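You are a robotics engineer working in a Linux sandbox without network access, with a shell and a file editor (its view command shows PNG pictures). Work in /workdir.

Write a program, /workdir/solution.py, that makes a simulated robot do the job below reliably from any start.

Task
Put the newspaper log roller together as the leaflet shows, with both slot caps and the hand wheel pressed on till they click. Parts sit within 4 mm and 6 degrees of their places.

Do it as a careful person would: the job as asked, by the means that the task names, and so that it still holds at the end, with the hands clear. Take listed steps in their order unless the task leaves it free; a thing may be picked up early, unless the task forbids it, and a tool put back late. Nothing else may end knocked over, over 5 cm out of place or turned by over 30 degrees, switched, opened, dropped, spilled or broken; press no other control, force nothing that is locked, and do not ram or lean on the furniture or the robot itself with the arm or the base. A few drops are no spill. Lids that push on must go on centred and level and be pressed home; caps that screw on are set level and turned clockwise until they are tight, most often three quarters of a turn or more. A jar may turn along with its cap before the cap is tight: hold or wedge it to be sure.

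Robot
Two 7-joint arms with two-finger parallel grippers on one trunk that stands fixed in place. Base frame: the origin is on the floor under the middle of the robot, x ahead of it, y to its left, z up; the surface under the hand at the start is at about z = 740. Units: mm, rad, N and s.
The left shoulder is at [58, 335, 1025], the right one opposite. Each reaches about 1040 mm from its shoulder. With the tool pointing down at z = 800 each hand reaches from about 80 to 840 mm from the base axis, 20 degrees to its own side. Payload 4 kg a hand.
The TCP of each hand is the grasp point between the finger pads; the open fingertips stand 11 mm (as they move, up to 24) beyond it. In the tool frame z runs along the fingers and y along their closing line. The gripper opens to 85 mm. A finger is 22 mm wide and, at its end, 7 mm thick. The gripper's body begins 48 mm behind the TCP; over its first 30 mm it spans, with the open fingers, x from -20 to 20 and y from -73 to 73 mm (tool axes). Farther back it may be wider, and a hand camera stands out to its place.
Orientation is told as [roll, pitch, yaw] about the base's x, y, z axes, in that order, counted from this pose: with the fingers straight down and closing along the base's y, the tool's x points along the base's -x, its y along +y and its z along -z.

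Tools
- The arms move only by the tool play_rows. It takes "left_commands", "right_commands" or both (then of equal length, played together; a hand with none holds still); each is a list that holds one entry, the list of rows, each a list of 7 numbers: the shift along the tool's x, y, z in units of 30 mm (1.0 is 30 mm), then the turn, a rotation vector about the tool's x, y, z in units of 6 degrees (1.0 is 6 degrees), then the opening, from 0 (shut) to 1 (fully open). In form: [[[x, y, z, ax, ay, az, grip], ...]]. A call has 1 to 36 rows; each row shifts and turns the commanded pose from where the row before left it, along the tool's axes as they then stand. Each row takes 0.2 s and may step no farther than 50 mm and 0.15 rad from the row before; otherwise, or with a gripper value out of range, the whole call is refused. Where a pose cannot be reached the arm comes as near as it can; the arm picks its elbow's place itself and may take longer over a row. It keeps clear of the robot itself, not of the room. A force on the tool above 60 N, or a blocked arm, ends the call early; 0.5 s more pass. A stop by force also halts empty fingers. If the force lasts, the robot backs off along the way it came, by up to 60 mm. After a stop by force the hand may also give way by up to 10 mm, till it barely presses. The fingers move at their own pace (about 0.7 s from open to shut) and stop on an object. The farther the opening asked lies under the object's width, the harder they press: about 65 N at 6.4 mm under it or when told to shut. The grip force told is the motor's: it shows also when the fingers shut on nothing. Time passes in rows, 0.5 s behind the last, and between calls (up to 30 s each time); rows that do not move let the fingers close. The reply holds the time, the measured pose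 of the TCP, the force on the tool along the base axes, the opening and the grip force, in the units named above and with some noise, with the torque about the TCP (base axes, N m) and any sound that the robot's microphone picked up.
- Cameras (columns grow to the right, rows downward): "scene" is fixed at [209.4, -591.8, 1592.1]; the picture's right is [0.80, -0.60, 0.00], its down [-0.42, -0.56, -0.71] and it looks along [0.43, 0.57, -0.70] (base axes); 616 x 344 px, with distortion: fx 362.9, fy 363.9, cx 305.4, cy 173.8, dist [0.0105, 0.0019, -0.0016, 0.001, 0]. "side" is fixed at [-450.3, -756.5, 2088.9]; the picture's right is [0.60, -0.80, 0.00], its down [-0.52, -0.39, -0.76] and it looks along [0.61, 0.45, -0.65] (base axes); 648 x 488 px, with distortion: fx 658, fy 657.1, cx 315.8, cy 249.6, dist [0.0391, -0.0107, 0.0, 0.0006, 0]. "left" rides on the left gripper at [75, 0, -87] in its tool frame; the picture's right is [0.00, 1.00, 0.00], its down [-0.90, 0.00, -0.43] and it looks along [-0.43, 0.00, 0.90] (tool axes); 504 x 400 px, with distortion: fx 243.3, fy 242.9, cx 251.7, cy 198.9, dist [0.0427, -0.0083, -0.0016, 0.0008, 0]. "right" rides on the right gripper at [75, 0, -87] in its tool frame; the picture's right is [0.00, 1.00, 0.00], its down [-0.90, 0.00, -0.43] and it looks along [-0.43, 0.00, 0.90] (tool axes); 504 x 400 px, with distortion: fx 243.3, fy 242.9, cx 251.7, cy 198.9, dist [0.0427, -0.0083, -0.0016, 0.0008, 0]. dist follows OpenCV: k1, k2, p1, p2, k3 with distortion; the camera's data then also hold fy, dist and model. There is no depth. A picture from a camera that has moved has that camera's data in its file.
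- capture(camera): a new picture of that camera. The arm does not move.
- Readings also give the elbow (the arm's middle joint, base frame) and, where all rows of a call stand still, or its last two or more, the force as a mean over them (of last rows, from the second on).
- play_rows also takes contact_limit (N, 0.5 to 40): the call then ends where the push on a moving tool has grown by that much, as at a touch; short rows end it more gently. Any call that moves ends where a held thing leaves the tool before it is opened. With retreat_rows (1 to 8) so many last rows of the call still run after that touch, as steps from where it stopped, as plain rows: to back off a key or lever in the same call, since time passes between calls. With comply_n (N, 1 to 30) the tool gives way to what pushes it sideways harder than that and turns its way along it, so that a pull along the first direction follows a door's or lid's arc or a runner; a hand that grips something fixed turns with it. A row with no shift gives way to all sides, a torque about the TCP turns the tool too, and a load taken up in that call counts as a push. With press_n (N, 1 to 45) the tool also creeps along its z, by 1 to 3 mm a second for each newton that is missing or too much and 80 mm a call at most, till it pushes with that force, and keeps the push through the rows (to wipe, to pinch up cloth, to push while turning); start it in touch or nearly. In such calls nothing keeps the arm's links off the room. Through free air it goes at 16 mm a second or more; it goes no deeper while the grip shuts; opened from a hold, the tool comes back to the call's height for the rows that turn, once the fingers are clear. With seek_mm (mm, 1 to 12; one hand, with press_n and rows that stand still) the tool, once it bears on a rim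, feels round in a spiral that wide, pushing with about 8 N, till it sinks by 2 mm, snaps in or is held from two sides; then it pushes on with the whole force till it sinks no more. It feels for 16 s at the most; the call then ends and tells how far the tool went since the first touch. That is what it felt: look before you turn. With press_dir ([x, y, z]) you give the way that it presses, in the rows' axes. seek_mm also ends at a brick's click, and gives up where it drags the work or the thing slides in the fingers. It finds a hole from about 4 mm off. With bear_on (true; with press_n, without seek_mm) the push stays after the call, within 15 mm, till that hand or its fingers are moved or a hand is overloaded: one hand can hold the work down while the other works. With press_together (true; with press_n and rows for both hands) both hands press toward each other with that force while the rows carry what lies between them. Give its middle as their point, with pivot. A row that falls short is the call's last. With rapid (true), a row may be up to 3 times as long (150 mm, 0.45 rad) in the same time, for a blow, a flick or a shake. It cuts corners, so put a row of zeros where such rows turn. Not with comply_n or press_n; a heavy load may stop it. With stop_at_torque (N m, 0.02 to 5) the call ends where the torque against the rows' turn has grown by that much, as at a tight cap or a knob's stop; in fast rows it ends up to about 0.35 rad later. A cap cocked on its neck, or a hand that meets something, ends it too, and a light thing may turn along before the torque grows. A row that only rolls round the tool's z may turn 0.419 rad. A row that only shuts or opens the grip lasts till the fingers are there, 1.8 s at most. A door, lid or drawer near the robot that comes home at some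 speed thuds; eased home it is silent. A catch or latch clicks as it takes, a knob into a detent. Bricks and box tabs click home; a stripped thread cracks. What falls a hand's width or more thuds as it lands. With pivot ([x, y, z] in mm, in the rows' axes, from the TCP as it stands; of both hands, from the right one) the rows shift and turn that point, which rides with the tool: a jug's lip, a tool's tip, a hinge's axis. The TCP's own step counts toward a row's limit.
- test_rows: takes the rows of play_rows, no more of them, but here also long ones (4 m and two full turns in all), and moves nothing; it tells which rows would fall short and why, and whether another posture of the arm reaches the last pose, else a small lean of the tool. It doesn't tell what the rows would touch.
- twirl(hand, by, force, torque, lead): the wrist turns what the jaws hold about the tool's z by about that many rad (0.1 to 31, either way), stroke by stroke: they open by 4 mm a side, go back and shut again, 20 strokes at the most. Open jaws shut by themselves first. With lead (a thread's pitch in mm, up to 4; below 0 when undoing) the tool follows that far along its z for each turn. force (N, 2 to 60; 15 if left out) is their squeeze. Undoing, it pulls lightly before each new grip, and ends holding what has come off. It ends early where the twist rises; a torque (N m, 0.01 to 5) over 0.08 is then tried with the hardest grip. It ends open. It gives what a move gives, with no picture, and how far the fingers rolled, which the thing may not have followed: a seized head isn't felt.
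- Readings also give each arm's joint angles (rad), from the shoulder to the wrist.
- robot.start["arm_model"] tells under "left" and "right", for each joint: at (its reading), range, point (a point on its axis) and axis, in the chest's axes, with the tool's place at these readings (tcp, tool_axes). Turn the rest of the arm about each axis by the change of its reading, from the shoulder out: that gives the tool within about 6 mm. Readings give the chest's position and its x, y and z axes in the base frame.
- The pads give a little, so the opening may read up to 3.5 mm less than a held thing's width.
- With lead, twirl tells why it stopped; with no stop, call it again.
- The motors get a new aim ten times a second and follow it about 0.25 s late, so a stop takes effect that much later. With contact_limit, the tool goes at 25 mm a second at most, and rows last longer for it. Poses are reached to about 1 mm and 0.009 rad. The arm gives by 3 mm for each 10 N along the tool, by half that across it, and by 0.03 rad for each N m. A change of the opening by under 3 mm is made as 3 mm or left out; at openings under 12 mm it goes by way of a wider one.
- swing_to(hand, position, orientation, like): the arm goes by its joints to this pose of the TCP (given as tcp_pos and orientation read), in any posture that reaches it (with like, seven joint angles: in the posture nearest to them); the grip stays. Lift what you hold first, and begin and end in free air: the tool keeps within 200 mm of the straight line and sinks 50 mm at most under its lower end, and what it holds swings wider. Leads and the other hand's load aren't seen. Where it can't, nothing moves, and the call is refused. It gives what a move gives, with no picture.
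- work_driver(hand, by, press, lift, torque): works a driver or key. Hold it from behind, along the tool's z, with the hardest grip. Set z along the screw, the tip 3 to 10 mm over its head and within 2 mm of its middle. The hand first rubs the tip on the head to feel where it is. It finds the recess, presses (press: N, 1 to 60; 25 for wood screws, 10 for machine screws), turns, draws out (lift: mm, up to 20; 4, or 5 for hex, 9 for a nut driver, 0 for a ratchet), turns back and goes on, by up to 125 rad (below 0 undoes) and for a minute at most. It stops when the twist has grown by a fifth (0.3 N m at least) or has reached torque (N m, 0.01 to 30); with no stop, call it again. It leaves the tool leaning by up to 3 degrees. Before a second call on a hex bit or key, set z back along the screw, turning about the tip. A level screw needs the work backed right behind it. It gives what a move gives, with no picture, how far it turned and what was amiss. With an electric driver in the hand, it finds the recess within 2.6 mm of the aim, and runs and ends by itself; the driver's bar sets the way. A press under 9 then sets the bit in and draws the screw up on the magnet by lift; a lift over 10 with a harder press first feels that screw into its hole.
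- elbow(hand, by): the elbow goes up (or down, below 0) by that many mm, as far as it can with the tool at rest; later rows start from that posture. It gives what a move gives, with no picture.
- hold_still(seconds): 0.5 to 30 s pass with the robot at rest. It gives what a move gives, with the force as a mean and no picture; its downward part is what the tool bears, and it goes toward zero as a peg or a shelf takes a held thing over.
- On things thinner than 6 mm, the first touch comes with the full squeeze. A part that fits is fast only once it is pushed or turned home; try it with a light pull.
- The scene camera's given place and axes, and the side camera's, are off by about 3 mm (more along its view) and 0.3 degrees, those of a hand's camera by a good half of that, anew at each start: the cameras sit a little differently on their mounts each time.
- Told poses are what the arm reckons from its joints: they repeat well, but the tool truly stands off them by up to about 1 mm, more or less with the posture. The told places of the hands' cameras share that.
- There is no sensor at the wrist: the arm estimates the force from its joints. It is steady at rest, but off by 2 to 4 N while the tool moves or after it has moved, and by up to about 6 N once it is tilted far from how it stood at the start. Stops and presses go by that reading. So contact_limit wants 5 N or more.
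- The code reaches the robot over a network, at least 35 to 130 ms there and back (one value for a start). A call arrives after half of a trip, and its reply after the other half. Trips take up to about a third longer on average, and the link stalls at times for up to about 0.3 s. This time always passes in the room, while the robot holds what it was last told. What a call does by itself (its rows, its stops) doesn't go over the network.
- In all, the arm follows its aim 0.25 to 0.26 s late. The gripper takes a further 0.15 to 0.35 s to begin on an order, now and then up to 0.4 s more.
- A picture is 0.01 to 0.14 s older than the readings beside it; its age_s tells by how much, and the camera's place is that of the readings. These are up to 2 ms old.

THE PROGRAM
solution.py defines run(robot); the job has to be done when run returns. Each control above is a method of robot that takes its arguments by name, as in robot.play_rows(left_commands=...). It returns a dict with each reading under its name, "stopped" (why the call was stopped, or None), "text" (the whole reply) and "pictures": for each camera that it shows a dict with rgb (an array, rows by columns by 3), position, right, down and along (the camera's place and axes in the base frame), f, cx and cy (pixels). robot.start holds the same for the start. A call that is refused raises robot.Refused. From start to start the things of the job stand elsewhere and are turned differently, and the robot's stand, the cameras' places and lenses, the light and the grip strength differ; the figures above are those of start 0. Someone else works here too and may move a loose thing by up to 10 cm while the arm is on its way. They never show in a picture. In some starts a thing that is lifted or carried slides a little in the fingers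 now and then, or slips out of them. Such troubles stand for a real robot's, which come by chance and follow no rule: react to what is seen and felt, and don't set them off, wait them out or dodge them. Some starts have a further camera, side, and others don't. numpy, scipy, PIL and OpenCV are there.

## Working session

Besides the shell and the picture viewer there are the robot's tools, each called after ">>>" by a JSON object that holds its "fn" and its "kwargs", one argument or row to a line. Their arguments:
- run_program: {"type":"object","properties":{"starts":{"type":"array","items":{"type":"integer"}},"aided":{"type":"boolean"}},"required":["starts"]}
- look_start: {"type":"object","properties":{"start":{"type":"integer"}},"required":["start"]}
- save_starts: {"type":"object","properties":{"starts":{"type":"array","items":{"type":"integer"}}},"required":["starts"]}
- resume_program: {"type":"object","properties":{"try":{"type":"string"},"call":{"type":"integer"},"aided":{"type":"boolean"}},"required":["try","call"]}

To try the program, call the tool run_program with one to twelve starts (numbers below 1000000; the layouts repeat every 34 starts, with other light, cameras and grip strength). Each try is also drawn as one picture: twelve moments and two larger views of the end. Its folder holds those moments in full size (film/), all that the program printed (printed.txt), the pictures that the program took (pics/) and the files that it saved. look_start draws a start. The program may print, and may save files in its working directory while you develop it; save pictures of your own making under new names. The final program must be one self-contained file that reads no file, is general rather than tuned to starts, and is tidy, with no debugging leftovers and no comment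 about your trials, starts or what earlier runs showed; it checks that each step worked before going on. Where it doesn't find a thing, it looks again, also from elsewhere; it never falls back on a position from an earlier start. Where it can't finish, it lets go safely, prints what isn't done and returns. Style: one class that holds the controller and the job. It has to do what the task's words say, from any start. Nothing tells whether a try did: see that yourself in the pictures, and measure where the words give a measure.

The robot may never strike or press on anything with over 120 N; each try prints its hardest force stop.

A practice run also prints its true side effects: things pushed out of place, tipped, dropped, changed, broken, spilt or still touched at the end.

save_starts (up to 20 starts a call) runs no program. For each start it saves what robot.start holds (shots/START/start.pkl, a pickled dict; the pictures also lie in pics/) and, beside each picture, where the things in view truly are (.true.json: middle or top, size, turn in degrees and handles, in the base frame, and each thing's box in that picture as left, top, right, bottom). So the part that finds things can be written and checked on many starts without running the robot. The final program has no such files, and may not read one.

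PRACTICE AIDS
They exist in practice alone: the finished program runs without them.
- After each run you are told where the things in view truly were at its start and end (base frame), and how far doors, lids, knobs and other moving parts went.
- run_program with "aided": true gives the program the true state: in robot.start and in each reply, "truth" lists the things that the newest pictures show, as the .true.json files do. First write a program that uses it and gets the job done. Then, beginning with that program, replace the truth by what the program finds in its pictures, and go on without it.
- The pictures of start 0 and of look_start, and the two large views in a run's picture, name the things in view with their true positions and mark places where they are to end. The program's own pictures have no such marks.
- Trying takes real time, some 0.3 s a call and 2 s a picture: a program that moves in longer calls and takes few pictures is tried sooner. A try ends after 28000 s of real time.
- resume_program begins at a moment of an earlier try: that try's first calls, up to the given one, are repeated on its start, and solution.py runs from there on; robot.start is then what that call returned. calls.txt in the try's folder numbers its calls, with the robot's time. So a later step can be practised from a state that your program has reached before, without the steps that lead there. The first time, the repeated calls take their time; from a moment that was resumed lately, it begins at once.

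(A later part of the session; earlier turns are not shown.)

View /workdir/view/a.png

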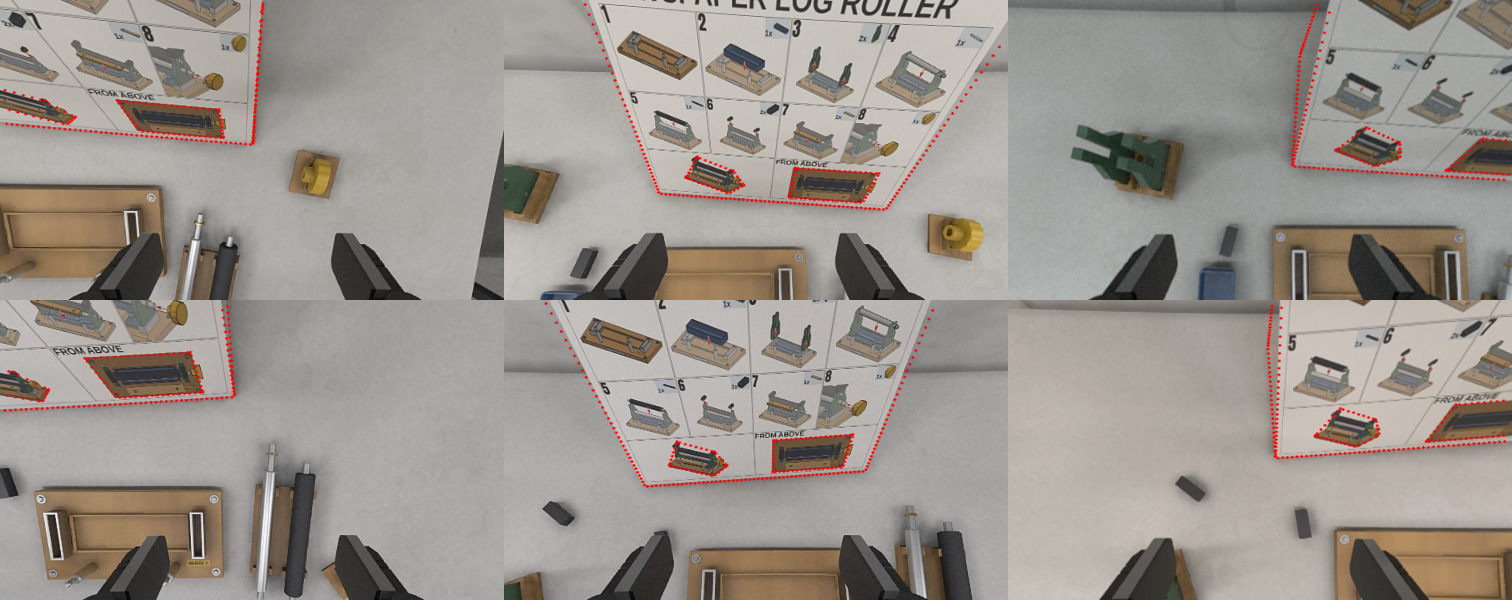

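```bash
cd /workdir && ls && wc -l src/*.py
```

```text
cases
dev
firsts
pics
runs
shots
solution.py
src
start0
trace.txt
view
  143 src/a_geo.py
  188 src/b_parts.py
  570 src/c_vision.py
  199 src/d_reach.py
  519 src/e_job.py
 1619 total
```

```bash
cd /workdir && cat src/a_geo.py src/b_parts.py
```

```text
"""Puts the newspaper log roller together as its leaflet shows.

Every thing is a few convex solids. The hand cameras find it by its colour and
outline and measure it by its edges. A grasp is chosen that suits both the
place where a part lies and the place where it belongs; over that place the
part is measured again in the fingers, and then it is lowered by feel.
Units are mm, rad and N; a pose is a 4 x 4 matrix in the robot's base frame.
"""
from contextlib import suppress
from functools import lru_cache
from itertools import cycle, product
from types import SimpleNamespace as Data

import cv2
import numpy as np
from numpy.linalg import inv, norm
from scipy.spatial import ConvexHull
from scipy.spatial.transform import Rotation

TABLE = 740.0
TABLE_AREA = ((250, 1000), (-720, 720))
UP = np.array([0.0, 0.0, 1.0])
HANDS = ('left', 'right')


# Poses and solids

def pose(shift=(0, 0, 0), turn=(0, 0, 0)):
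    """The pose with this origin and this rotation vector."""
    T = np.eye(4)
    T[:3, :3] = cv2.Rodrigues(np.array(turn, float))[0]
    T[:3, 3] = shift
    return T


def turned(axis, degrees):
    return pose(turn=np.eye(3)[axis] * np.radians(degrees))


def shifted(T, shift):
    return pose(shift) @ T


def carry(T, points):
    return np.asarray(points, float) @ T[:3, :3].T + T[:3, 3]


def turn_of(T):
    return Rotation.from_matrix(T[:3, :3]).as_rotvec()


def apart(A, B):
    """The distance and the angle in degrees between two poses."""
    return norm(A[:3, 3] - B[:3, 3]), np.degrees(norm(turn_of(inv(A) @ B)))


def box(xs, ys, zs):
    return np.array(list(product(xs, ys, zs)), float)


def rod(axis, centre, radius, ends, sides=24):
    angles = np.arange(sides) * 2 * np.pi / sides
    radius /= np.sqrt(np.cos(np.pi / sides))
    ring = centre + radius * np.c_[np.cos(angles), np.sin(angles)]
    return np.vstack([np.insert(ring, axis, end, axis=1) for end in ends])


def rim(outer, inner, zs, y=0):
    """Four walls round a rectangle, given by its outer and inner half sizes."""
    return ([box((-outer[0], outer[0]), (y + s * inner[1], y + s * outer[1]), zs) for s in (1, -1)]
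            + [box((s * inner[0], s * outer[0]), (y - inner[1], y + inner[1]), zs) for s in (1, -1)])


def faces(solid):
    planes = ConvexHull(solid).equations
    return planes[np.unique(planes.round(5), axis=0, return_index=True)[1]]


def edge_samples(solid, step):
    """Rows of: a point on an edge, the edge's direction, both faces' normals, a weight."""
    hull = ConvexHull(solid)
    rows = []
    for face, neighbours in enumerate(hull.neighbors):
        for k, other in enumerate(neighbours):
            first, second = hull.equations[face, :3], hull.equations[other, :3]
            if other > face and first @ second < 0.99999:
                a, b = solid[np.delete(hull.simplices[face], k)]
                length = norm(b - a)
                count = max(1, int(length / step))
                rows += [[*(a + (i + 0.5) / count * (b - a)), *((b - a) / length), *first, *second,
                          min(1, length / step)] for i in range(count)]
    return np.array(rows)


def shape(body, trim=(), holes=(), step=3.0):
    """A model from the solids that have the thing's colour, its other solids and its holes."""
    solids = [*body, *trim]
    planes = [faces(solid) for solid in solids]
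    rows = [edge_samples(hole, step) for hole in holes]
    for solid, own in zip(solids, planes):
        edges = edge_samples(solid, step)
        for other in planes:
            if other is not own:
                edges = edges[(edges[:, :3] @ other[:, :3].T + other[:, 3]).max(1) > 0.01]
        rows.append(edges)
    rows = np.vstack(rows)
    corners = np.vstack(body)
    low, high = corners.min(0), corners.max(0)
    inside = np.random.default_rng(0).uniform(low, high, (6000, 3))
    inside = inside[gap(stack(planes[:len(body)]), inside) < -0.5][:150]
    centre = (low + high) / 2
    return Data(body=body, solids=solids, planes=planes, walls=stack(planes), core=inside,
                points=rows[:, :3], along=rows[:, 3:6], normals=(rows[:, 6:9], rows[:, 9:12]),
                weight=rows[:, 12], smooth=(rows[:, 6:9] * rows[:, 9:12]).sum(1) > 0.85,
                extent=high - low, centre=centre, radius=norm(np.vstack(solids) - centre, axis=1).max())


def stack(planes):
    """The face planes of several convex solids, made ready for gap() and hidden()."""
    return Data(planes=np.vstack(planes), starts=np.cumsum([0] + [len(p) for p in planes[:-1]]))


def walls_of(things):
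    """The faces of these things, in the base frame."""
    return stack([planes @ back for thing in things for back in [inv(thing.T)] for planes in thing.shape.planes])


def gap(walls, points):
    """How far each point is at least from the solids; below zero inside one."""
    heights = points @ walls.planes[:, :3].T + walls.planes[:, 3]
    return np.maximum.reduceat(heights, walls.starts, axis=1).min(1)


def hidden(walls, points, eye, grow):
    """Which points the solids, grown by so much, hide from the eye."""
    near = points @ walls.planes[:, :3].T + walls.planes[:, 3] - grow
    far = walls.planes[:, :3] @ eye + walls.planes[:, 3] - grow
    crossing = near / np.where(near == far, 1, near - far)
    enters = np.where(near > 0, np.where(far > 0, 2, crossing), 0)
    leaves = np.where((near <= 0) & (far > 0), crossing, 1)
    return (np.maximum.reduceat(enters, walls.starts, axis=1)
            < np.minimum.reduceat(leaves, walls.starts, axis=1)).any(1)


# The things of the job, each in the axes that it has on the finished machine:
# x away from the robot, y along the shafts to the left, z up.

def cheek_solids():
    def prong(*levels):
        return np.vstack([box((s * inner, s * outer), (-6, 6), (z,)) for inner, outer, z in levels])
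    solids = [box((-6.3, 6.3), (-6, 6), (-60, -4))]
    for s in (1, -1):
        solids += [prong((6.3, 35, -60), (6.3, 35, -4), (6.3, 19.7, 25)),
                   prong((6.3, 19.7, 25), (6.3, 19.7, 57), (7.7, 19.7, 60))]
    return solids


def base_shape():
    trim = rim((32, 95), (29, 92), (18, 23))
    for s in (1, -1):
        trim += rim((39.3, 10.3), (35.5, 6.5), (18, 38), s * 112)
        trim += [rod(2, (-60, s * 70), 8, (18, 62)), rod(2, (-60, s * 70), 4, (62, 78))]
        trim += [rod(2, (x, s * 138), 7, (18, 19), 16) for x in (-72.5, 57.5)]
    return shape([box((-85, 70), (-150, 150), (0, 18))], trim, step=4)


def leaflet_shape():
    """The leaflet's stand, known by the two large pictures at the foot of its sheet."""
    sheet = pose((-96.5, 0, 0)) @ turned(1, -63)
    pictures = ([(16, -32), (16, -163), (86, -163), (86, -32)],
                [(48, 151), (16, 79), (39, 51), (71, 69), (95, 125)])
    body = [carry(sheet, [(*corner, z) for corner in outline for z in (0, -1.5)]) for outline in pictures]
    stand = np.vstack([box((-95.5, 96.5), (-210, 210), (0,)), box((39,), (-210, 210), (264,))])
    return shape(body, [stand], step=8)


def lie(height, turn=np.eye(4), rest=None):
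    """A way to lie: the height of the thing's middle, its attitude, and the rest under it."""
    rest = rest and Data(name='rest', colour='wood', shape=shape(rest, step=20))
    return Data(T=pose((0, 0, height)) @ turn, rest=rest)


def grip(axis, width, points, bites, squeeze=85):
    """A way to hold: the closing axis, where the pads meet it, and how far the tips go past, the best first."""
    return Data(axis=axis, width=width, points=points, bites=bites, shut=max(width - squeeze, 0))


def along_y(offsets, z=0):
    return [(0, y, z) for y in sorted({*offsets, *np.negative(offsets)})]


def trough_shape():
    def outline(x, y, z):
        return np.vstack([box((-x, x), (2.5 - y, y - 2.5), (z,)), box((2.5 - x, x - 2.5), (-y, y), (z,))])
    body = np.vstack([outline(26.8, 89.8, -14), outline(27.35, 90.3, 14)])
    return shape([body], holes=[box((-25, 25), (-88, 88), (-14, 14.1))])


def barrel(radius):
    return np.vstack([rod(1, (0, 0), radius, (-103.5, 103.5)), rod(1, (0, 0), radius - 1.5, (-105, 105))])


def shaft_rest(top):
    return [box((-26, 26), (-80, 80), (0, 8))] + [box((-21, 21), (s * 66, s * 80), (8, top)) for s in (1, -1)]


SAME = np.eye(4)
HALF_TURN = [SAME, turned(2, 180)]
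ROUND = [turned(1, 15 * k) for k in range(24)]
ON_SIDE, ON_FACE, ON_BACK, UPSIDE_DOWN = turned(1, 90), turned(0, -90), turned(0, 90), turned(1, 180)

BASE = Data(name='base', colour='wood', shape=base_shape(), lies=[lie(0)], twins=[SAME])
LEAFLET = Data(name='leaflet', colour='print', shape=leaflet_shape(), lies=[lie(0)], twins=[SAME])
TROUGH = Data(
    name='water trough', colour='blue', twins=HALF_TURN, shape=trough_shape(), lies=[lie(14)],
    grips=[grip(0, 55, along_y((0, 12, 35, 70), 5), (10, 5, 0, -2.5), squeeze=5)])
CHEEK = Data(
    name='side cheek', colour='green', twins=HALF_TURN, shape=shape(cheek_solids(), step=2),
    lies=[lie(68, rest=[box((-45, 45), (-22, 22), (0, 8)), box((-42, 42), (-13, 13), (8, 26))]),
          lie(60), lie(6, ON_BACK), lie(35, ON_SIDE)],
    grips=[grip(1, 12, [(0, 0, 45)], (14, 7)), grip(0, 70, [(0, 0, -16), (0, 0, -45)], (8, 3, 0, -3)),
           grip(0, 40, [(0, 0, 40)], (8, 3, 0, -3))])
SPINDLE = Data(
    name='winding spindle', colour='steel', twins=ROUND,
    shape=shape([barrel(11), rod(1, (0, 0), 6, (105, 121)), rod(1, (0, 0), 6, (-148.5, -105))],
                [rod(1, (0, 0), 9, (-134.7, -131.4))]),
    lies=[lie(19, rest=shaft_rest(19)), lie(11)],
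    grips=[grip(0, 22, along_y((0, 10, 20, 50, 90)), (8.5, 6, 3))])
ROLLER = Data(
    name='pressure roller', colour='dark', twins=[a @ b for a in HALF_TURN for b in ROUND],
    shape=shape([barrel(16)], [rod(1, (0, 0), 6, (s * 105, s * 121.8)) for s in (1, -1)]),
    lies=[lie(24, rest=shaft_rest(24)), lie(16)],
    grips=[grip(0, 32, along_y((0, 10, 20, 50, 90)), (12, 8, 4))])
CAP = Data(
    name='slot cap', colour='dark', twins=HALF_TURN,
    shape=shape([box((-23.2, 23.2), (-9.3, 9.3), (-7.9, 7.9))], step=2),
    lies=[lie(8), lie(9.5, ON_BACK), lie(8, UPSIDE_DOWN), lie(23.5, ON_SIDE)],
    grips=[grip(1, 19, [(0, 0, 0)], (5.5, 2, -1, -4)), grip(0, 47, [(0, 0, 0)], (5.5, 2, -1, -4))])
BOARD = Data(
    name='feed board', colour='wood', twins=[a @ b for a in HALF_TURN for b in (SAME, UPSIDE_DOWN)],
    shape=shape([box((-18, 18), (-95, 95), (-6, 6))], holes=[rod(2, (0, s * 70), 4.3, (-6.1, 6.1)) for s in (1, -1)]),
    lies=[lie(6), lie(18, ON_SIDE)],
    grips=[grip(0, 36, along_y((0, 12, 30, 80)), (4.3, 1))])
WHEEL = Data(
    name='hand wheel', colour='yellow', twins=ROUND,
    shape=shape([rod(1, (0, 0), 26, (-16, 1), 32), rod(1, (0, 0), 12, (1, 16))],
                holes=[rod(1, (0, 0), 7.5, (8, 16.1))]),
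    lies=[lie(32, rest=[box((-35, 35), (-42, 28), (0, 8)), box((-25, 25), (-24, 8), (8, 18))]),
          lie(16, ON_BACK), lie(16, ON_FACE), lie(26)],
    grips=[grip(0, 52, [(0, -7.5, 0)], (11, 6, 2, -1))])

SHAFTS = (SPINDLE, ROLLER)
COLLAR = box((-7, 0, 7), range(-137, -128), (0,))
JOURNAL = box((0,), (-145, -142, -139, -127, -124), (0,))


def goal_for(kind, T, depth=0, way=-UP, click=0, let_go=0, lie=None):
    """Where a part is to go, the depth and way it goes in, and how far short of it the fingers open.

    For a part that is pressed on, click is how far the fingers may go past its place.
    A goal with a lie is a stopover on the table.
    """
    return Data(kind=kind, T=T, depth=depth, way=np.array(way, float), click=click, let_go=let_go, lie=lie)


STEPS = [goal_for(TROUGH, pose((0, 0, 32)), 5),
         goal_for(CHEEK, pose((0, -112, 78)), 20),
         goal_for(CHEEK, pose((0, 112, 78)), 20),
         goal_for(SPINDLE, pose((0, 0, 80)), 69),
         goal_for(ROLLER, pose((0, 0, 107)), 47),
         goal_for(CAP, pose((0, -112, 136)), 10, click=5),
         goal_for(CAP, pose((0, 112, 136)), 10, click=5),
         goal_for(BOARD, pose((-60, 0, 69)), 15, let_go=9),
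         goal_for(WHEEL, pose((0, -151, 80)), 14, way=(0, 1, 0), click=10)]


def thing_at(kind, T, way=None, score=1):
    """A thing of this kind in this pose, and the way it lies on the table if it does."""
    return Data(kind=kind, shape=kind.shape, T=T, way=way, score=score, views=[])


def rests_of(things):
    """The holders and rests that these things lie on."""
    return [thing_at(thing.way.rest, thing.T @ inv(thing.way.T)) for thing in things if thing.way and thing.way.rest]


# The gripper, in the tool's axes

CAMERA = np.array([75.0, 0.0, -87.0])


def tip_reach(opening):
    """How far the fingertips stand beyond the TCP."""
    return 11 + 53.9 * (np.sqrt(1 - ((opening / 2 - 5.1) / 57) ** 2) - 0.755)


@lru_cache(None)
def gripper_shape(opening):
    """What the gripper hides from its own camera."""
    tip, half = tip_reach(opening), opening / 2
    solids = [np.vstack([box((-20, 20), (-20, 20), (-53,)), box((-38, 38), (-34, 34), (-70, -160))])]
    for s in (1, -1):
        def slab(x, ys, zs):
            return box((-x, x), s * np.array(ys), zs)
        solids += [slab(11, (half, half + 6.5), (tip - 37.5, tip)),
                   np.vstack([slab(7, (half + 6, half + 11), (tip - 7,)),
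                              slab(13, (half + 2, half + 13), (tip - 40, tip - 50))]),
                   np.vstack([slab(13, (half + 2, half + 13), (tip - 50,)), slab(20, (5, 22), (-80,))]),
                   np.vstack([slab(13, (half + 10, half + 27), (tip - 45,)), slab(13, (half + 31.5,), (tip - 50,)),
                              slab(13, (25, 60 + opening / 7), (-62 - opening / 5, -90))])]
    return Data(solids=solids, planes=[faces(solid) for solid in solids])


@lru_cache(None)
def hand_points(opening):
    """Points all over the gripper, its camera and the wrist, to keep them clear of things."""
    housing = [box((-59, 105), (-20, 20), (-78, -118)), box((0, 75), (-47, 47), (-135, -160)),
               rod(2, (0, 0), 52, (-160, -360), 8)]
    return np.vstack([*(solids := gripper_shape(opening).solids + housing),
                      *(edge_samples(solid, 7 + 13 * (np.ptp(solid) > 200))[:, :3] for solid in solids)])


def pad_shape(opening):
    """The outline of the two finger pads, by which a hand camera is calibrated."""
    tip, sides = tip_reach(opening), np.array([0.1, 7.2]) + opening / 2
    pads = shape([np.vstack([box((-11, 11), s * sides, (tip - 37.5, tip - 3.5)), box((-7.5, 7.5), s * sides, (tip,))])
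                  for s in (1, -1)], step=1.5)
    pads.smooth[:] = True
    pads.weight *= pads.points[:, 2] > tip - 36
    return pads
```

```bash
cd /workdir && sed -n 1,300p src/c_vision.py
```

```text
# Seeing

FAINT, LIKELY, SURE = 0.18, 0.3, 0.45
FLIPS = [SAME] + [turned(axis, 180) for axis in range(3)]


def colours_of(image):
    """The picture scaled to the table's white, and a mask for each colour of the things."""
    logs = np.log(image + 5)
    tint, light = logs[..., 0] - logs[..., 1], image.mean(2)
    cast = np.median(tint[light > np.percentile(light, 85)])
    plain = (light > 0.7 * np.percentile(light, 90)) & (np.abs(tint - cast) < 0.05)
    image = image / np.median(image[plain], axis=0)
    logs = np.log(image + 0.02)
    red, yellow, light = logs[..., 0] - logs[..., 1], logs[..., 1] - logs[..., 2], image.mean(2)
    grey = (np.abs(red) < 0.09) & (np.abs(yellow) < 0.16)
    table = np.float32(grey & (light > 0.55))
    around = cv2.blur(light * table, (31, 31)) / (cv2.blur(table, (31, 31)) + 1e-3)
    return image * 200, dict(
        blue=(yellow < -0.14) & (red < -0.06),
        green=(red < -0.09) & (yellow > 0.08),
        yellow=(red > 0.05) & (yellow > 0.45) & (yellow > 2.4 * red),
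        wood=(red > 0.09) & (yellow > 0.2) & (yellow < 0.7),
        dark=(light < 0.5) & (np.abs(red) < 0.13) & (np.abs(yellow) < 0.2),
        brass=(red > 0.06) & (yellow > 0.2) & (yellow > 2.1 * red),
        steel=grey & (light > 0.3),
        shine=grey & (light > 0.3) & (np.abs(light - around) > 0.1),
        print=light < 0.6,
        white=grey & (light > 0.8))


def view_of(picture, hand, tool, opening, mount):
    """A hand camera's picture with all that is needed to measure in it."""
    T = np.eye(4)
    T[:3] = np.column_stack([picture[key] for key in ('right', 'down', 'along', 'position')])
    T[:3, :3] = Rotation.from_matrix(T[:3, :3]).as_matrix()
    image, colours = colours_of(cv2.GaussianBlur(picture['rgb'].astype(np.float32), (0, 0), 0.7))
    nearness = {name: cv2.dilate(np.float32(0.3 + 0.7 * mask), np.ones((5, 5))) for name, mask in colours.items()}
    return Data(T=T @ mount, image=image, colours=colours, nearness=nearness, size=np.array(image.shape[1::-1]),
                focus=np.array([picture['f'], picture.get('fy', picture['f'])]),
                centre=np.array([picture['cx'], picture['cy']]), lens=picture.get('dist', np.zeros(5)),
                hand=hand, opening=opening, gripper=Data(shape=gripper_shape(round(opening)), T=tool))


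def project(view, points):
    local = (points - view.T[:3, 3]) @ view.T[:3, :3]
    x, y = np.clip(local[:, :2] / np.maximum(local[:, 2:], 1e-3), -1.6, 1.6).T
    k1, k2, p1, p2, k3 = view.lens
    r2 = x * x + y * y
    scale = 1 + r2 * (k1 + r2 * (k2 + r2 * k3))
    return np.c_[x * scale + 2 * p1 * x * y + p2 * (r2 + 2 * x * x),
                 y * scale + 2 * p2 * x * y + p1 * (r2 + 2 * y * y)] * view.focus + view.centre


def sample(image, pixels):
    return cv2.remap(image, pixels.astype(np.float32), None, cv2.INTER_LINEAR, borderMode=cv2.BORDER_REPLICATE)


def rays(view, pixels):
    bent = (np.asarray(pixels) - view.centre) / view.focus
    local = np.c_[bent / (1 + view.lens[0] * (bent * bent).sum(1, keepdims=True)), np.ones(len(bent))]
    return local @ view.T[:3, :3].T / norm(local, axis=1, keepdims=True)


def on_level(view, pixel, z):
    """Where the ray of this pixel meets the level z."""
    ray = rays(view, [pixel])[0]
    return view.T[:3, 3] + ray * (z - view.T[2, 3]) / min(ray[2], -0.05)


def in_sight(view, points, others):
    """The indices of the points that lie in the picture, with none of these things before them."""
    pixels = project(view, points)
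    index = np.flatnonzero(((pixels > 3) & (pixels < view.size - 4)).all(1))
    if not len(index):
        return index
    eye, middle = view.T[:3, 3], points[index].mean(0)
    spread, way = norm(points[index] - middle, axis=1).max(), middle - eye
    near = [view.gripper] if view.gripper else []
    for thing in others:
        offset = carry(thing.T, thing.shape.centre) - eye
        if norm(offset - way * np.clip(offset @ way / (way @ way), 0, 1)) < spread + thing.shape.radius:
            near.append(thing)
    return index[~hidden(walls_of(near), points[index], eye, 0.8)] if near else index


def edges_in_sight(view, thing, others, outline_only=False):
    """The edge samples that the camera should see: points, directions and weights."""
    model = thing.shape
    eye = carry(inv(thing.T), view.T[:3, 3])
    first, second = (((eye - model.points) * normal).sum(1) > 0 for normal in model.normals)
    index = np.flatnonzero(np.where(model.smooth | outline_only, first ^ second, first | second))
    index = index[in_sight(view, carry(thing.T, model.points[index]), [t for t in others if t is not thing])]
    index = index[~hidden(model.walls, model.points[index], eye, -0.02)]
    return carry(thing.T, model.points[index]), model.along[index] @ thing.T[:3, :3].T, model.weight[index]


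def across_edges(view, colour, points, along, reach):
    """The picture on a line across each edge sample, and how likely each step of it is an edge of this colour."""
    pixels = project(view, points)
    tangent = project(view, points + 0.2 * along) - pixels
    tangent /= norm(tangent, axis=1, keepdims=True) + 1e-9
    normal = tangent[:, ::-1] * [1, -1]
    steps = np.arange(-reach - 1, reach + 1.01, 0.5)
    line = pixels[:, None] + steps[:, None] * normal[:, None]
    profile = sum(sample(view.image, line + side * tangent[:, None]) for side in (-1.2, 0, 1.2)) / 3
    slope = norm(profile[:, 2:] - profile[:, :-2], axis=2)
    peaks = (slope[:, 1:-1] >= slope[:, :-2]) & (slope[:, 1:-1] > slope[:, 2:])
    return Data(pixels=pixels, normal=normal, steps=steps[2:-2], profile=profile, slope=slope,
                likely=peaks * sample(view.nearness[colour], line[:, 2:-2]))


def find_edges(view, colour, points, along, reach):
    """For each edge sample: its pixel and normal, the offset to the nearest clear edge, and its strength."""
    line, rows = across_edges(view, colour, points, along, reach), np.arange(len(points))
    merit = line.likely * np.minimum(line.slope[:, 1:-1], 25) * np.exp(-0.5 * (line.steps / (0.6 * reach)) ** 2)
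    best = merit.argmax(1)
    before, top, after = (line.slope[rows, best + k] for k in range(3))
    offset = line.steps[best] + 0.25 * (before - after) / np.minimum(before - 2 * top + after, -1e-6)
    # Blur shifts an edge toward its darker side.
    ends = [line.profile[rows, np.clip(best + k, 0, len(line.steps) + 3)].mean(1) + 1 for k in (-2, 6)]
    offset += 0.3 * np.log(ends[1] / ends[0])
    return line.pixels, line.normal, offset * (merit.max(1) > 0), np.minimum(top, 12.5) * line.likely[rows, best]


def freedom(members, frame, mm, degrees):
    """Lets these things or views move together, by about so much along and round a frame's axes.

    Without a frame each moves in its own axes.
    """
    return Data(members=[(m, SAME if frame is None else inv(m.T) @ frame) for m in members], moved=np.zeros(6),
                sigma=np.r_[np.broadcast_to(mm, 3), np.radians(np.broadcast_to(degrees, 3))] + 1e-6)


def lying(thing, mm=20, degrees=15):
    """The freedom of a thing that lies on the table, or else anyhow."""
    if not thing.way:
        return freedom([thing], None, np.minimum(mm, 10), min(degrees, 8))
    upright = np.abs(thing.way.T[2, :3]).round()
    return freedom([thing], None, mm * (1 - upright), degrees * upright)


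def leverage(view, thing, points, normal, free):
    """By how many pixels each edge sample moves along its normal with each of this freedom's six motions."""
    pixels, rows = project(view, points), np.zeros((len(points), 6))
    slope = np.column_stack([((project(view, points + step) - pixels) * normal).sum(1) / 0.01
                             for step in 0.01 * np.eye(3)])
    for member, local in free.members:
        if member is thing or member is view:
            frame = member.T @ local
            effect = np.c_[slope @ frame[:3, :3], np.cross(points - frame[:3, 3], slope) @ frame[:3, :3]]
            rows += effect if member is thing else -effect
    return rows


def displace(free, change):
    free.moved += change
    for member, local in free.members:
        member.T = member.T @ local @ pose(change[:3], change[3:]) @ inv(local)


def fit(pairs, freedoms, others, doubt):
    """Moves things and views, off by up to doubt mm, till each pair of a view and a thing agrees in its edges."""
    sigma = np.concatenate([f.sigma for f in freedoms])
    for span in np.geomspace(doubt, 0.7, 3 + int(2 * np.log(doubt))):
        matrix, vector = np.diag(1 / sigma ** 2), -np.concatenate([f.moved for f in freedoms]) / sigma ** 2
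        for view, thing in pairs:
            points, along, weight = edges_in_sight(view, thing, others)
            if len(points) < 3:
                continue
            reach = max(1.5, span * view.focus[0] / norm(points.mean(0) - view.T[:3, 3]))
            _, normal, offset, strength = find_edges(view, thing.kind.colour, points, along, reach)
            weight = weight * np.clip((strength - 2.5) / 10, 0, 1) / (1 + (offset / (0.3 * reach)) ** 2) ** 2
            rows = np.hstack([leverage(view, thing, points, normal, free) for free in freedoms])
            matrix += rows.T @ (rows * weight[:, None])
            vector += rows.T @ (weight * offset)
        for free, change in zip(freedoms, np.linalg.solve(matrix, vector).reshape(-1, 6)):
            displace(free, change)


def locate(pairs, free, others):
    """Fits things whose edges may be mistaken for their neighbours, starting from the best of thousands of moves."""
    lines = []
    for view, thing in pairs:
        points, along, weight = edges_in_sight(view, thing, others)
        if len(points) >= 3:
            line = across_edges(view, thing.kind.colour, points, along, 30)
            clear = weight[:, None] * line.likely * np.clip((line.slope[:, 1:-1] - 2.5) / 10, 0, 1)
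            clear = np.max([np.roll(clear, k, axis=1) * (1 - abs(k) / 4) for k in range(-3, 4)], axis=0)
            lines.append((clear, 2 * leverage(view, thing, points, line.normal, free) * free.sigma))

    def ranked(moves):
        merit = -(moves ** 2).sum(1)
        for clear, lever in lines:
            columns = np.clip(np.rint(moves @ lever.T + clear.shape[1] // 2), 0, clear.shape[1] - 1).astype(int)
            merit += clear[np.arange(len(clear)), columns].sum(1)
        return moves[np.argsort(-merit)]

    rng = np.random.default_rng(0)
    moves = rng.normal(0, 1.2, (1500, 6))
    for _ in range(6):
        moves = np.repeat(ranked(moves)[:15], 30, axis=0)
        moves += rng.normal(0, 1.5, moves.shape) * rng.random((len(moves), 1)) * (rng.random(moves.shape) < 0.3)
    displace(free, ranked(moves)[0] * free.sigma)
    fit(pairs, [free], others, 1.2)


def coloured(view, colour, points, others):
    """For those of the points that are in sight: whether the picture has this colour there."""
    columns, rows = project(view, points[in_sight(view, points, others)]).round().astype(int).T
    return view.colours[colour][rows, columns]


def collar_share(T, views, others, default):
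    """The share of the views of the spindle's long end that show its brass collar on the grey journal."""
    shown = [(coloured(view, 'steel', carry(T, JOURNAL), others), coloured(view, 'brass', carry(T, COLLAR), others))
             for view in views]
    found = [grey.mean() > 0.3 and brass.any() for grey, brass in shown if len(grey) > 1 and len(brass) > 13]
    return min(1.3 * np.mean(found), 1) if found else default


def evidence(thing, views, others):
    """How much of the thing these views show, and the shares of its colour and outline found there."""
    others = [t for t in others if t is not thing]
    colour, outline, found = [], np.zeros(3), np.zeros(3)
    for view in views:
        shown = coloured(view, thing.kind.colour, carry(thing.T, thing.shape.core), others)
        if len(shown) < 5:
            continue
        colour += list(shown)
        points, along, weight = edges_in_sight(view, thing, others, outline_only=True)
        if len(points):
            slack = max(1, 0.7 * view.focus[0] / norm(points.mean(0) - view.T[:3, 3]))
            _, _, offset, strength = find_edges(view, thing.kind.colour, points, along, 2.5 * slack)
            direction = np.abs(along @ thing.T[:3, :3]).argmax(1)
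            outline += np.bincount(direction, weight, 3)
            found += np.bincount(direction, weight * np.clip((strength - 2.5) / 4, 0, 1)
                                 * np.clip(2 - np.abs(offset) / slack, 0, 1), 3)
    share = sum(colour) / max(len(colour), 1)
    if thing.kind is SPINDLE:
        share *= 0.4 + 0.6 * collar_share(thing.T, views, others, 0.8)
        share *= 1 - 0.5 * collar_share(thing.T @ HALF_TURN[1], views, others, 0)
    edges = (found / np.sqrt(outline + 1)).sum() / max((outline / np.sqrt(outline + 1)).sum(), 1)
    return Data(seen=len(colour) / len(thing.shape.core), colour=share, edges=edges, score=share * edges)


def silhouette(view, solids, T, origin=(0, 0), size=None):
    canvas = np.zeros(tuple(view.size if size is None else size)[::-1], np.uint8)
    for solid in solids:
        corners = ((project(view, carry(T, solid)) - origin) * 16).astype(np.int32)
        cv2.fillConvexPoly(canvas, cv2.convexHull(corners), 1, cv2.LINE_8, 4)
    return canvas


def patches_of(view, kind):
    """Where the table shows the colour by which this kind of thing stands out."""
    mask = view.colours['shine' if kind is SPINDLE else kind.colour]
    white = cv2.findNonZero(cv2.erode(view.colours['white'].astype(np.uint8), np.ones((7, 7))))
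    if white is None:
        return mask
    return mask & (cv2.fillConvexPoly(np.zeros(mask.shape, np.uint8), cv2.convexHull(white), 1) > 0)


def colour_map(view, kind, others):
    """+1 where the picture has this kind's colour, -1 where not, and 0 where a known thing is."""
    known = silhouette(view, view.gripper.shape.solids, view.gripper.T)
    for thing in others:
        known |= silhouette(view, thing.shape.solids, thing.T)
    return (2 * patches_of(view, kind).astype(np.float32) - 1) * (cv2.dilate(known, np.ones((5, 5))) == 0)


def template(view, model, T):
    """Weights that add up to 1 on a colour map that shows the model alone, and their top left pixel."""
    pixels = project(view, carry(T, np.vstack(model.body)))
    origin = np.floor(pixels.min(0)).astype(int) - 5
    inside = silhouette(view, model.body, T, origin, np.ceil(pixels.max(0)).astype(int) + 6 - origin)
    border = cv2.dilate(inside, np.ones((9, 9), np.uint8)) - inside
    return (0.65 * inside / max(inside.sum(), 1) - 0.35 * border / max(border.sum(), 1)).astype(np.float32), origin


def guesses(kind, lies, view, others):
    """Rough poses in which a thing of this kind, in one of these lies, would explain a patch of its colour."""
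    signs = colour_map(view, kind, others)
    patches = cv2.morphologyEx((signs > 0).astype(np.uint8), cv2.MORPH_OPEN, np.ones((3, 3)))
    _, _, stats, middles = cv2.connectedComponentsWithStats(cv2.dilate(patches, np.ones((3, 3))))
    margin = 400
    signs = np.pad(signs, margin)
    step = np.clip(30 * np.median(kind.shape.extent) / kind.shape.extent.max(), 4, 12)
    both_ways = any(apart(twin, HALF_TURN[1])[1] < 1 for twin in kind.twins)
    result = []
    for (left, top, width, height, area), middle in zip(stats[1:], middles[1:]):
        for way in lies:
            spot = on_level(view, middle, TABLE + carry(way.T, kind.shape.centre)[2])
            if not all(low < c < high for c, (low, high) in zip(spot, TABLE_AREA)):
                continue
            for yaw in np.arange(0, 180 if both_ways and abs(way.T[2, 2]) > 0.5 else 360, step):
                T = turned(2, yaw) @ way.T
                T[:3, 3] = spot - T[:3, :3] @ kind.shape.centre
                weights, origin = template(view, kind.shape, T)
```

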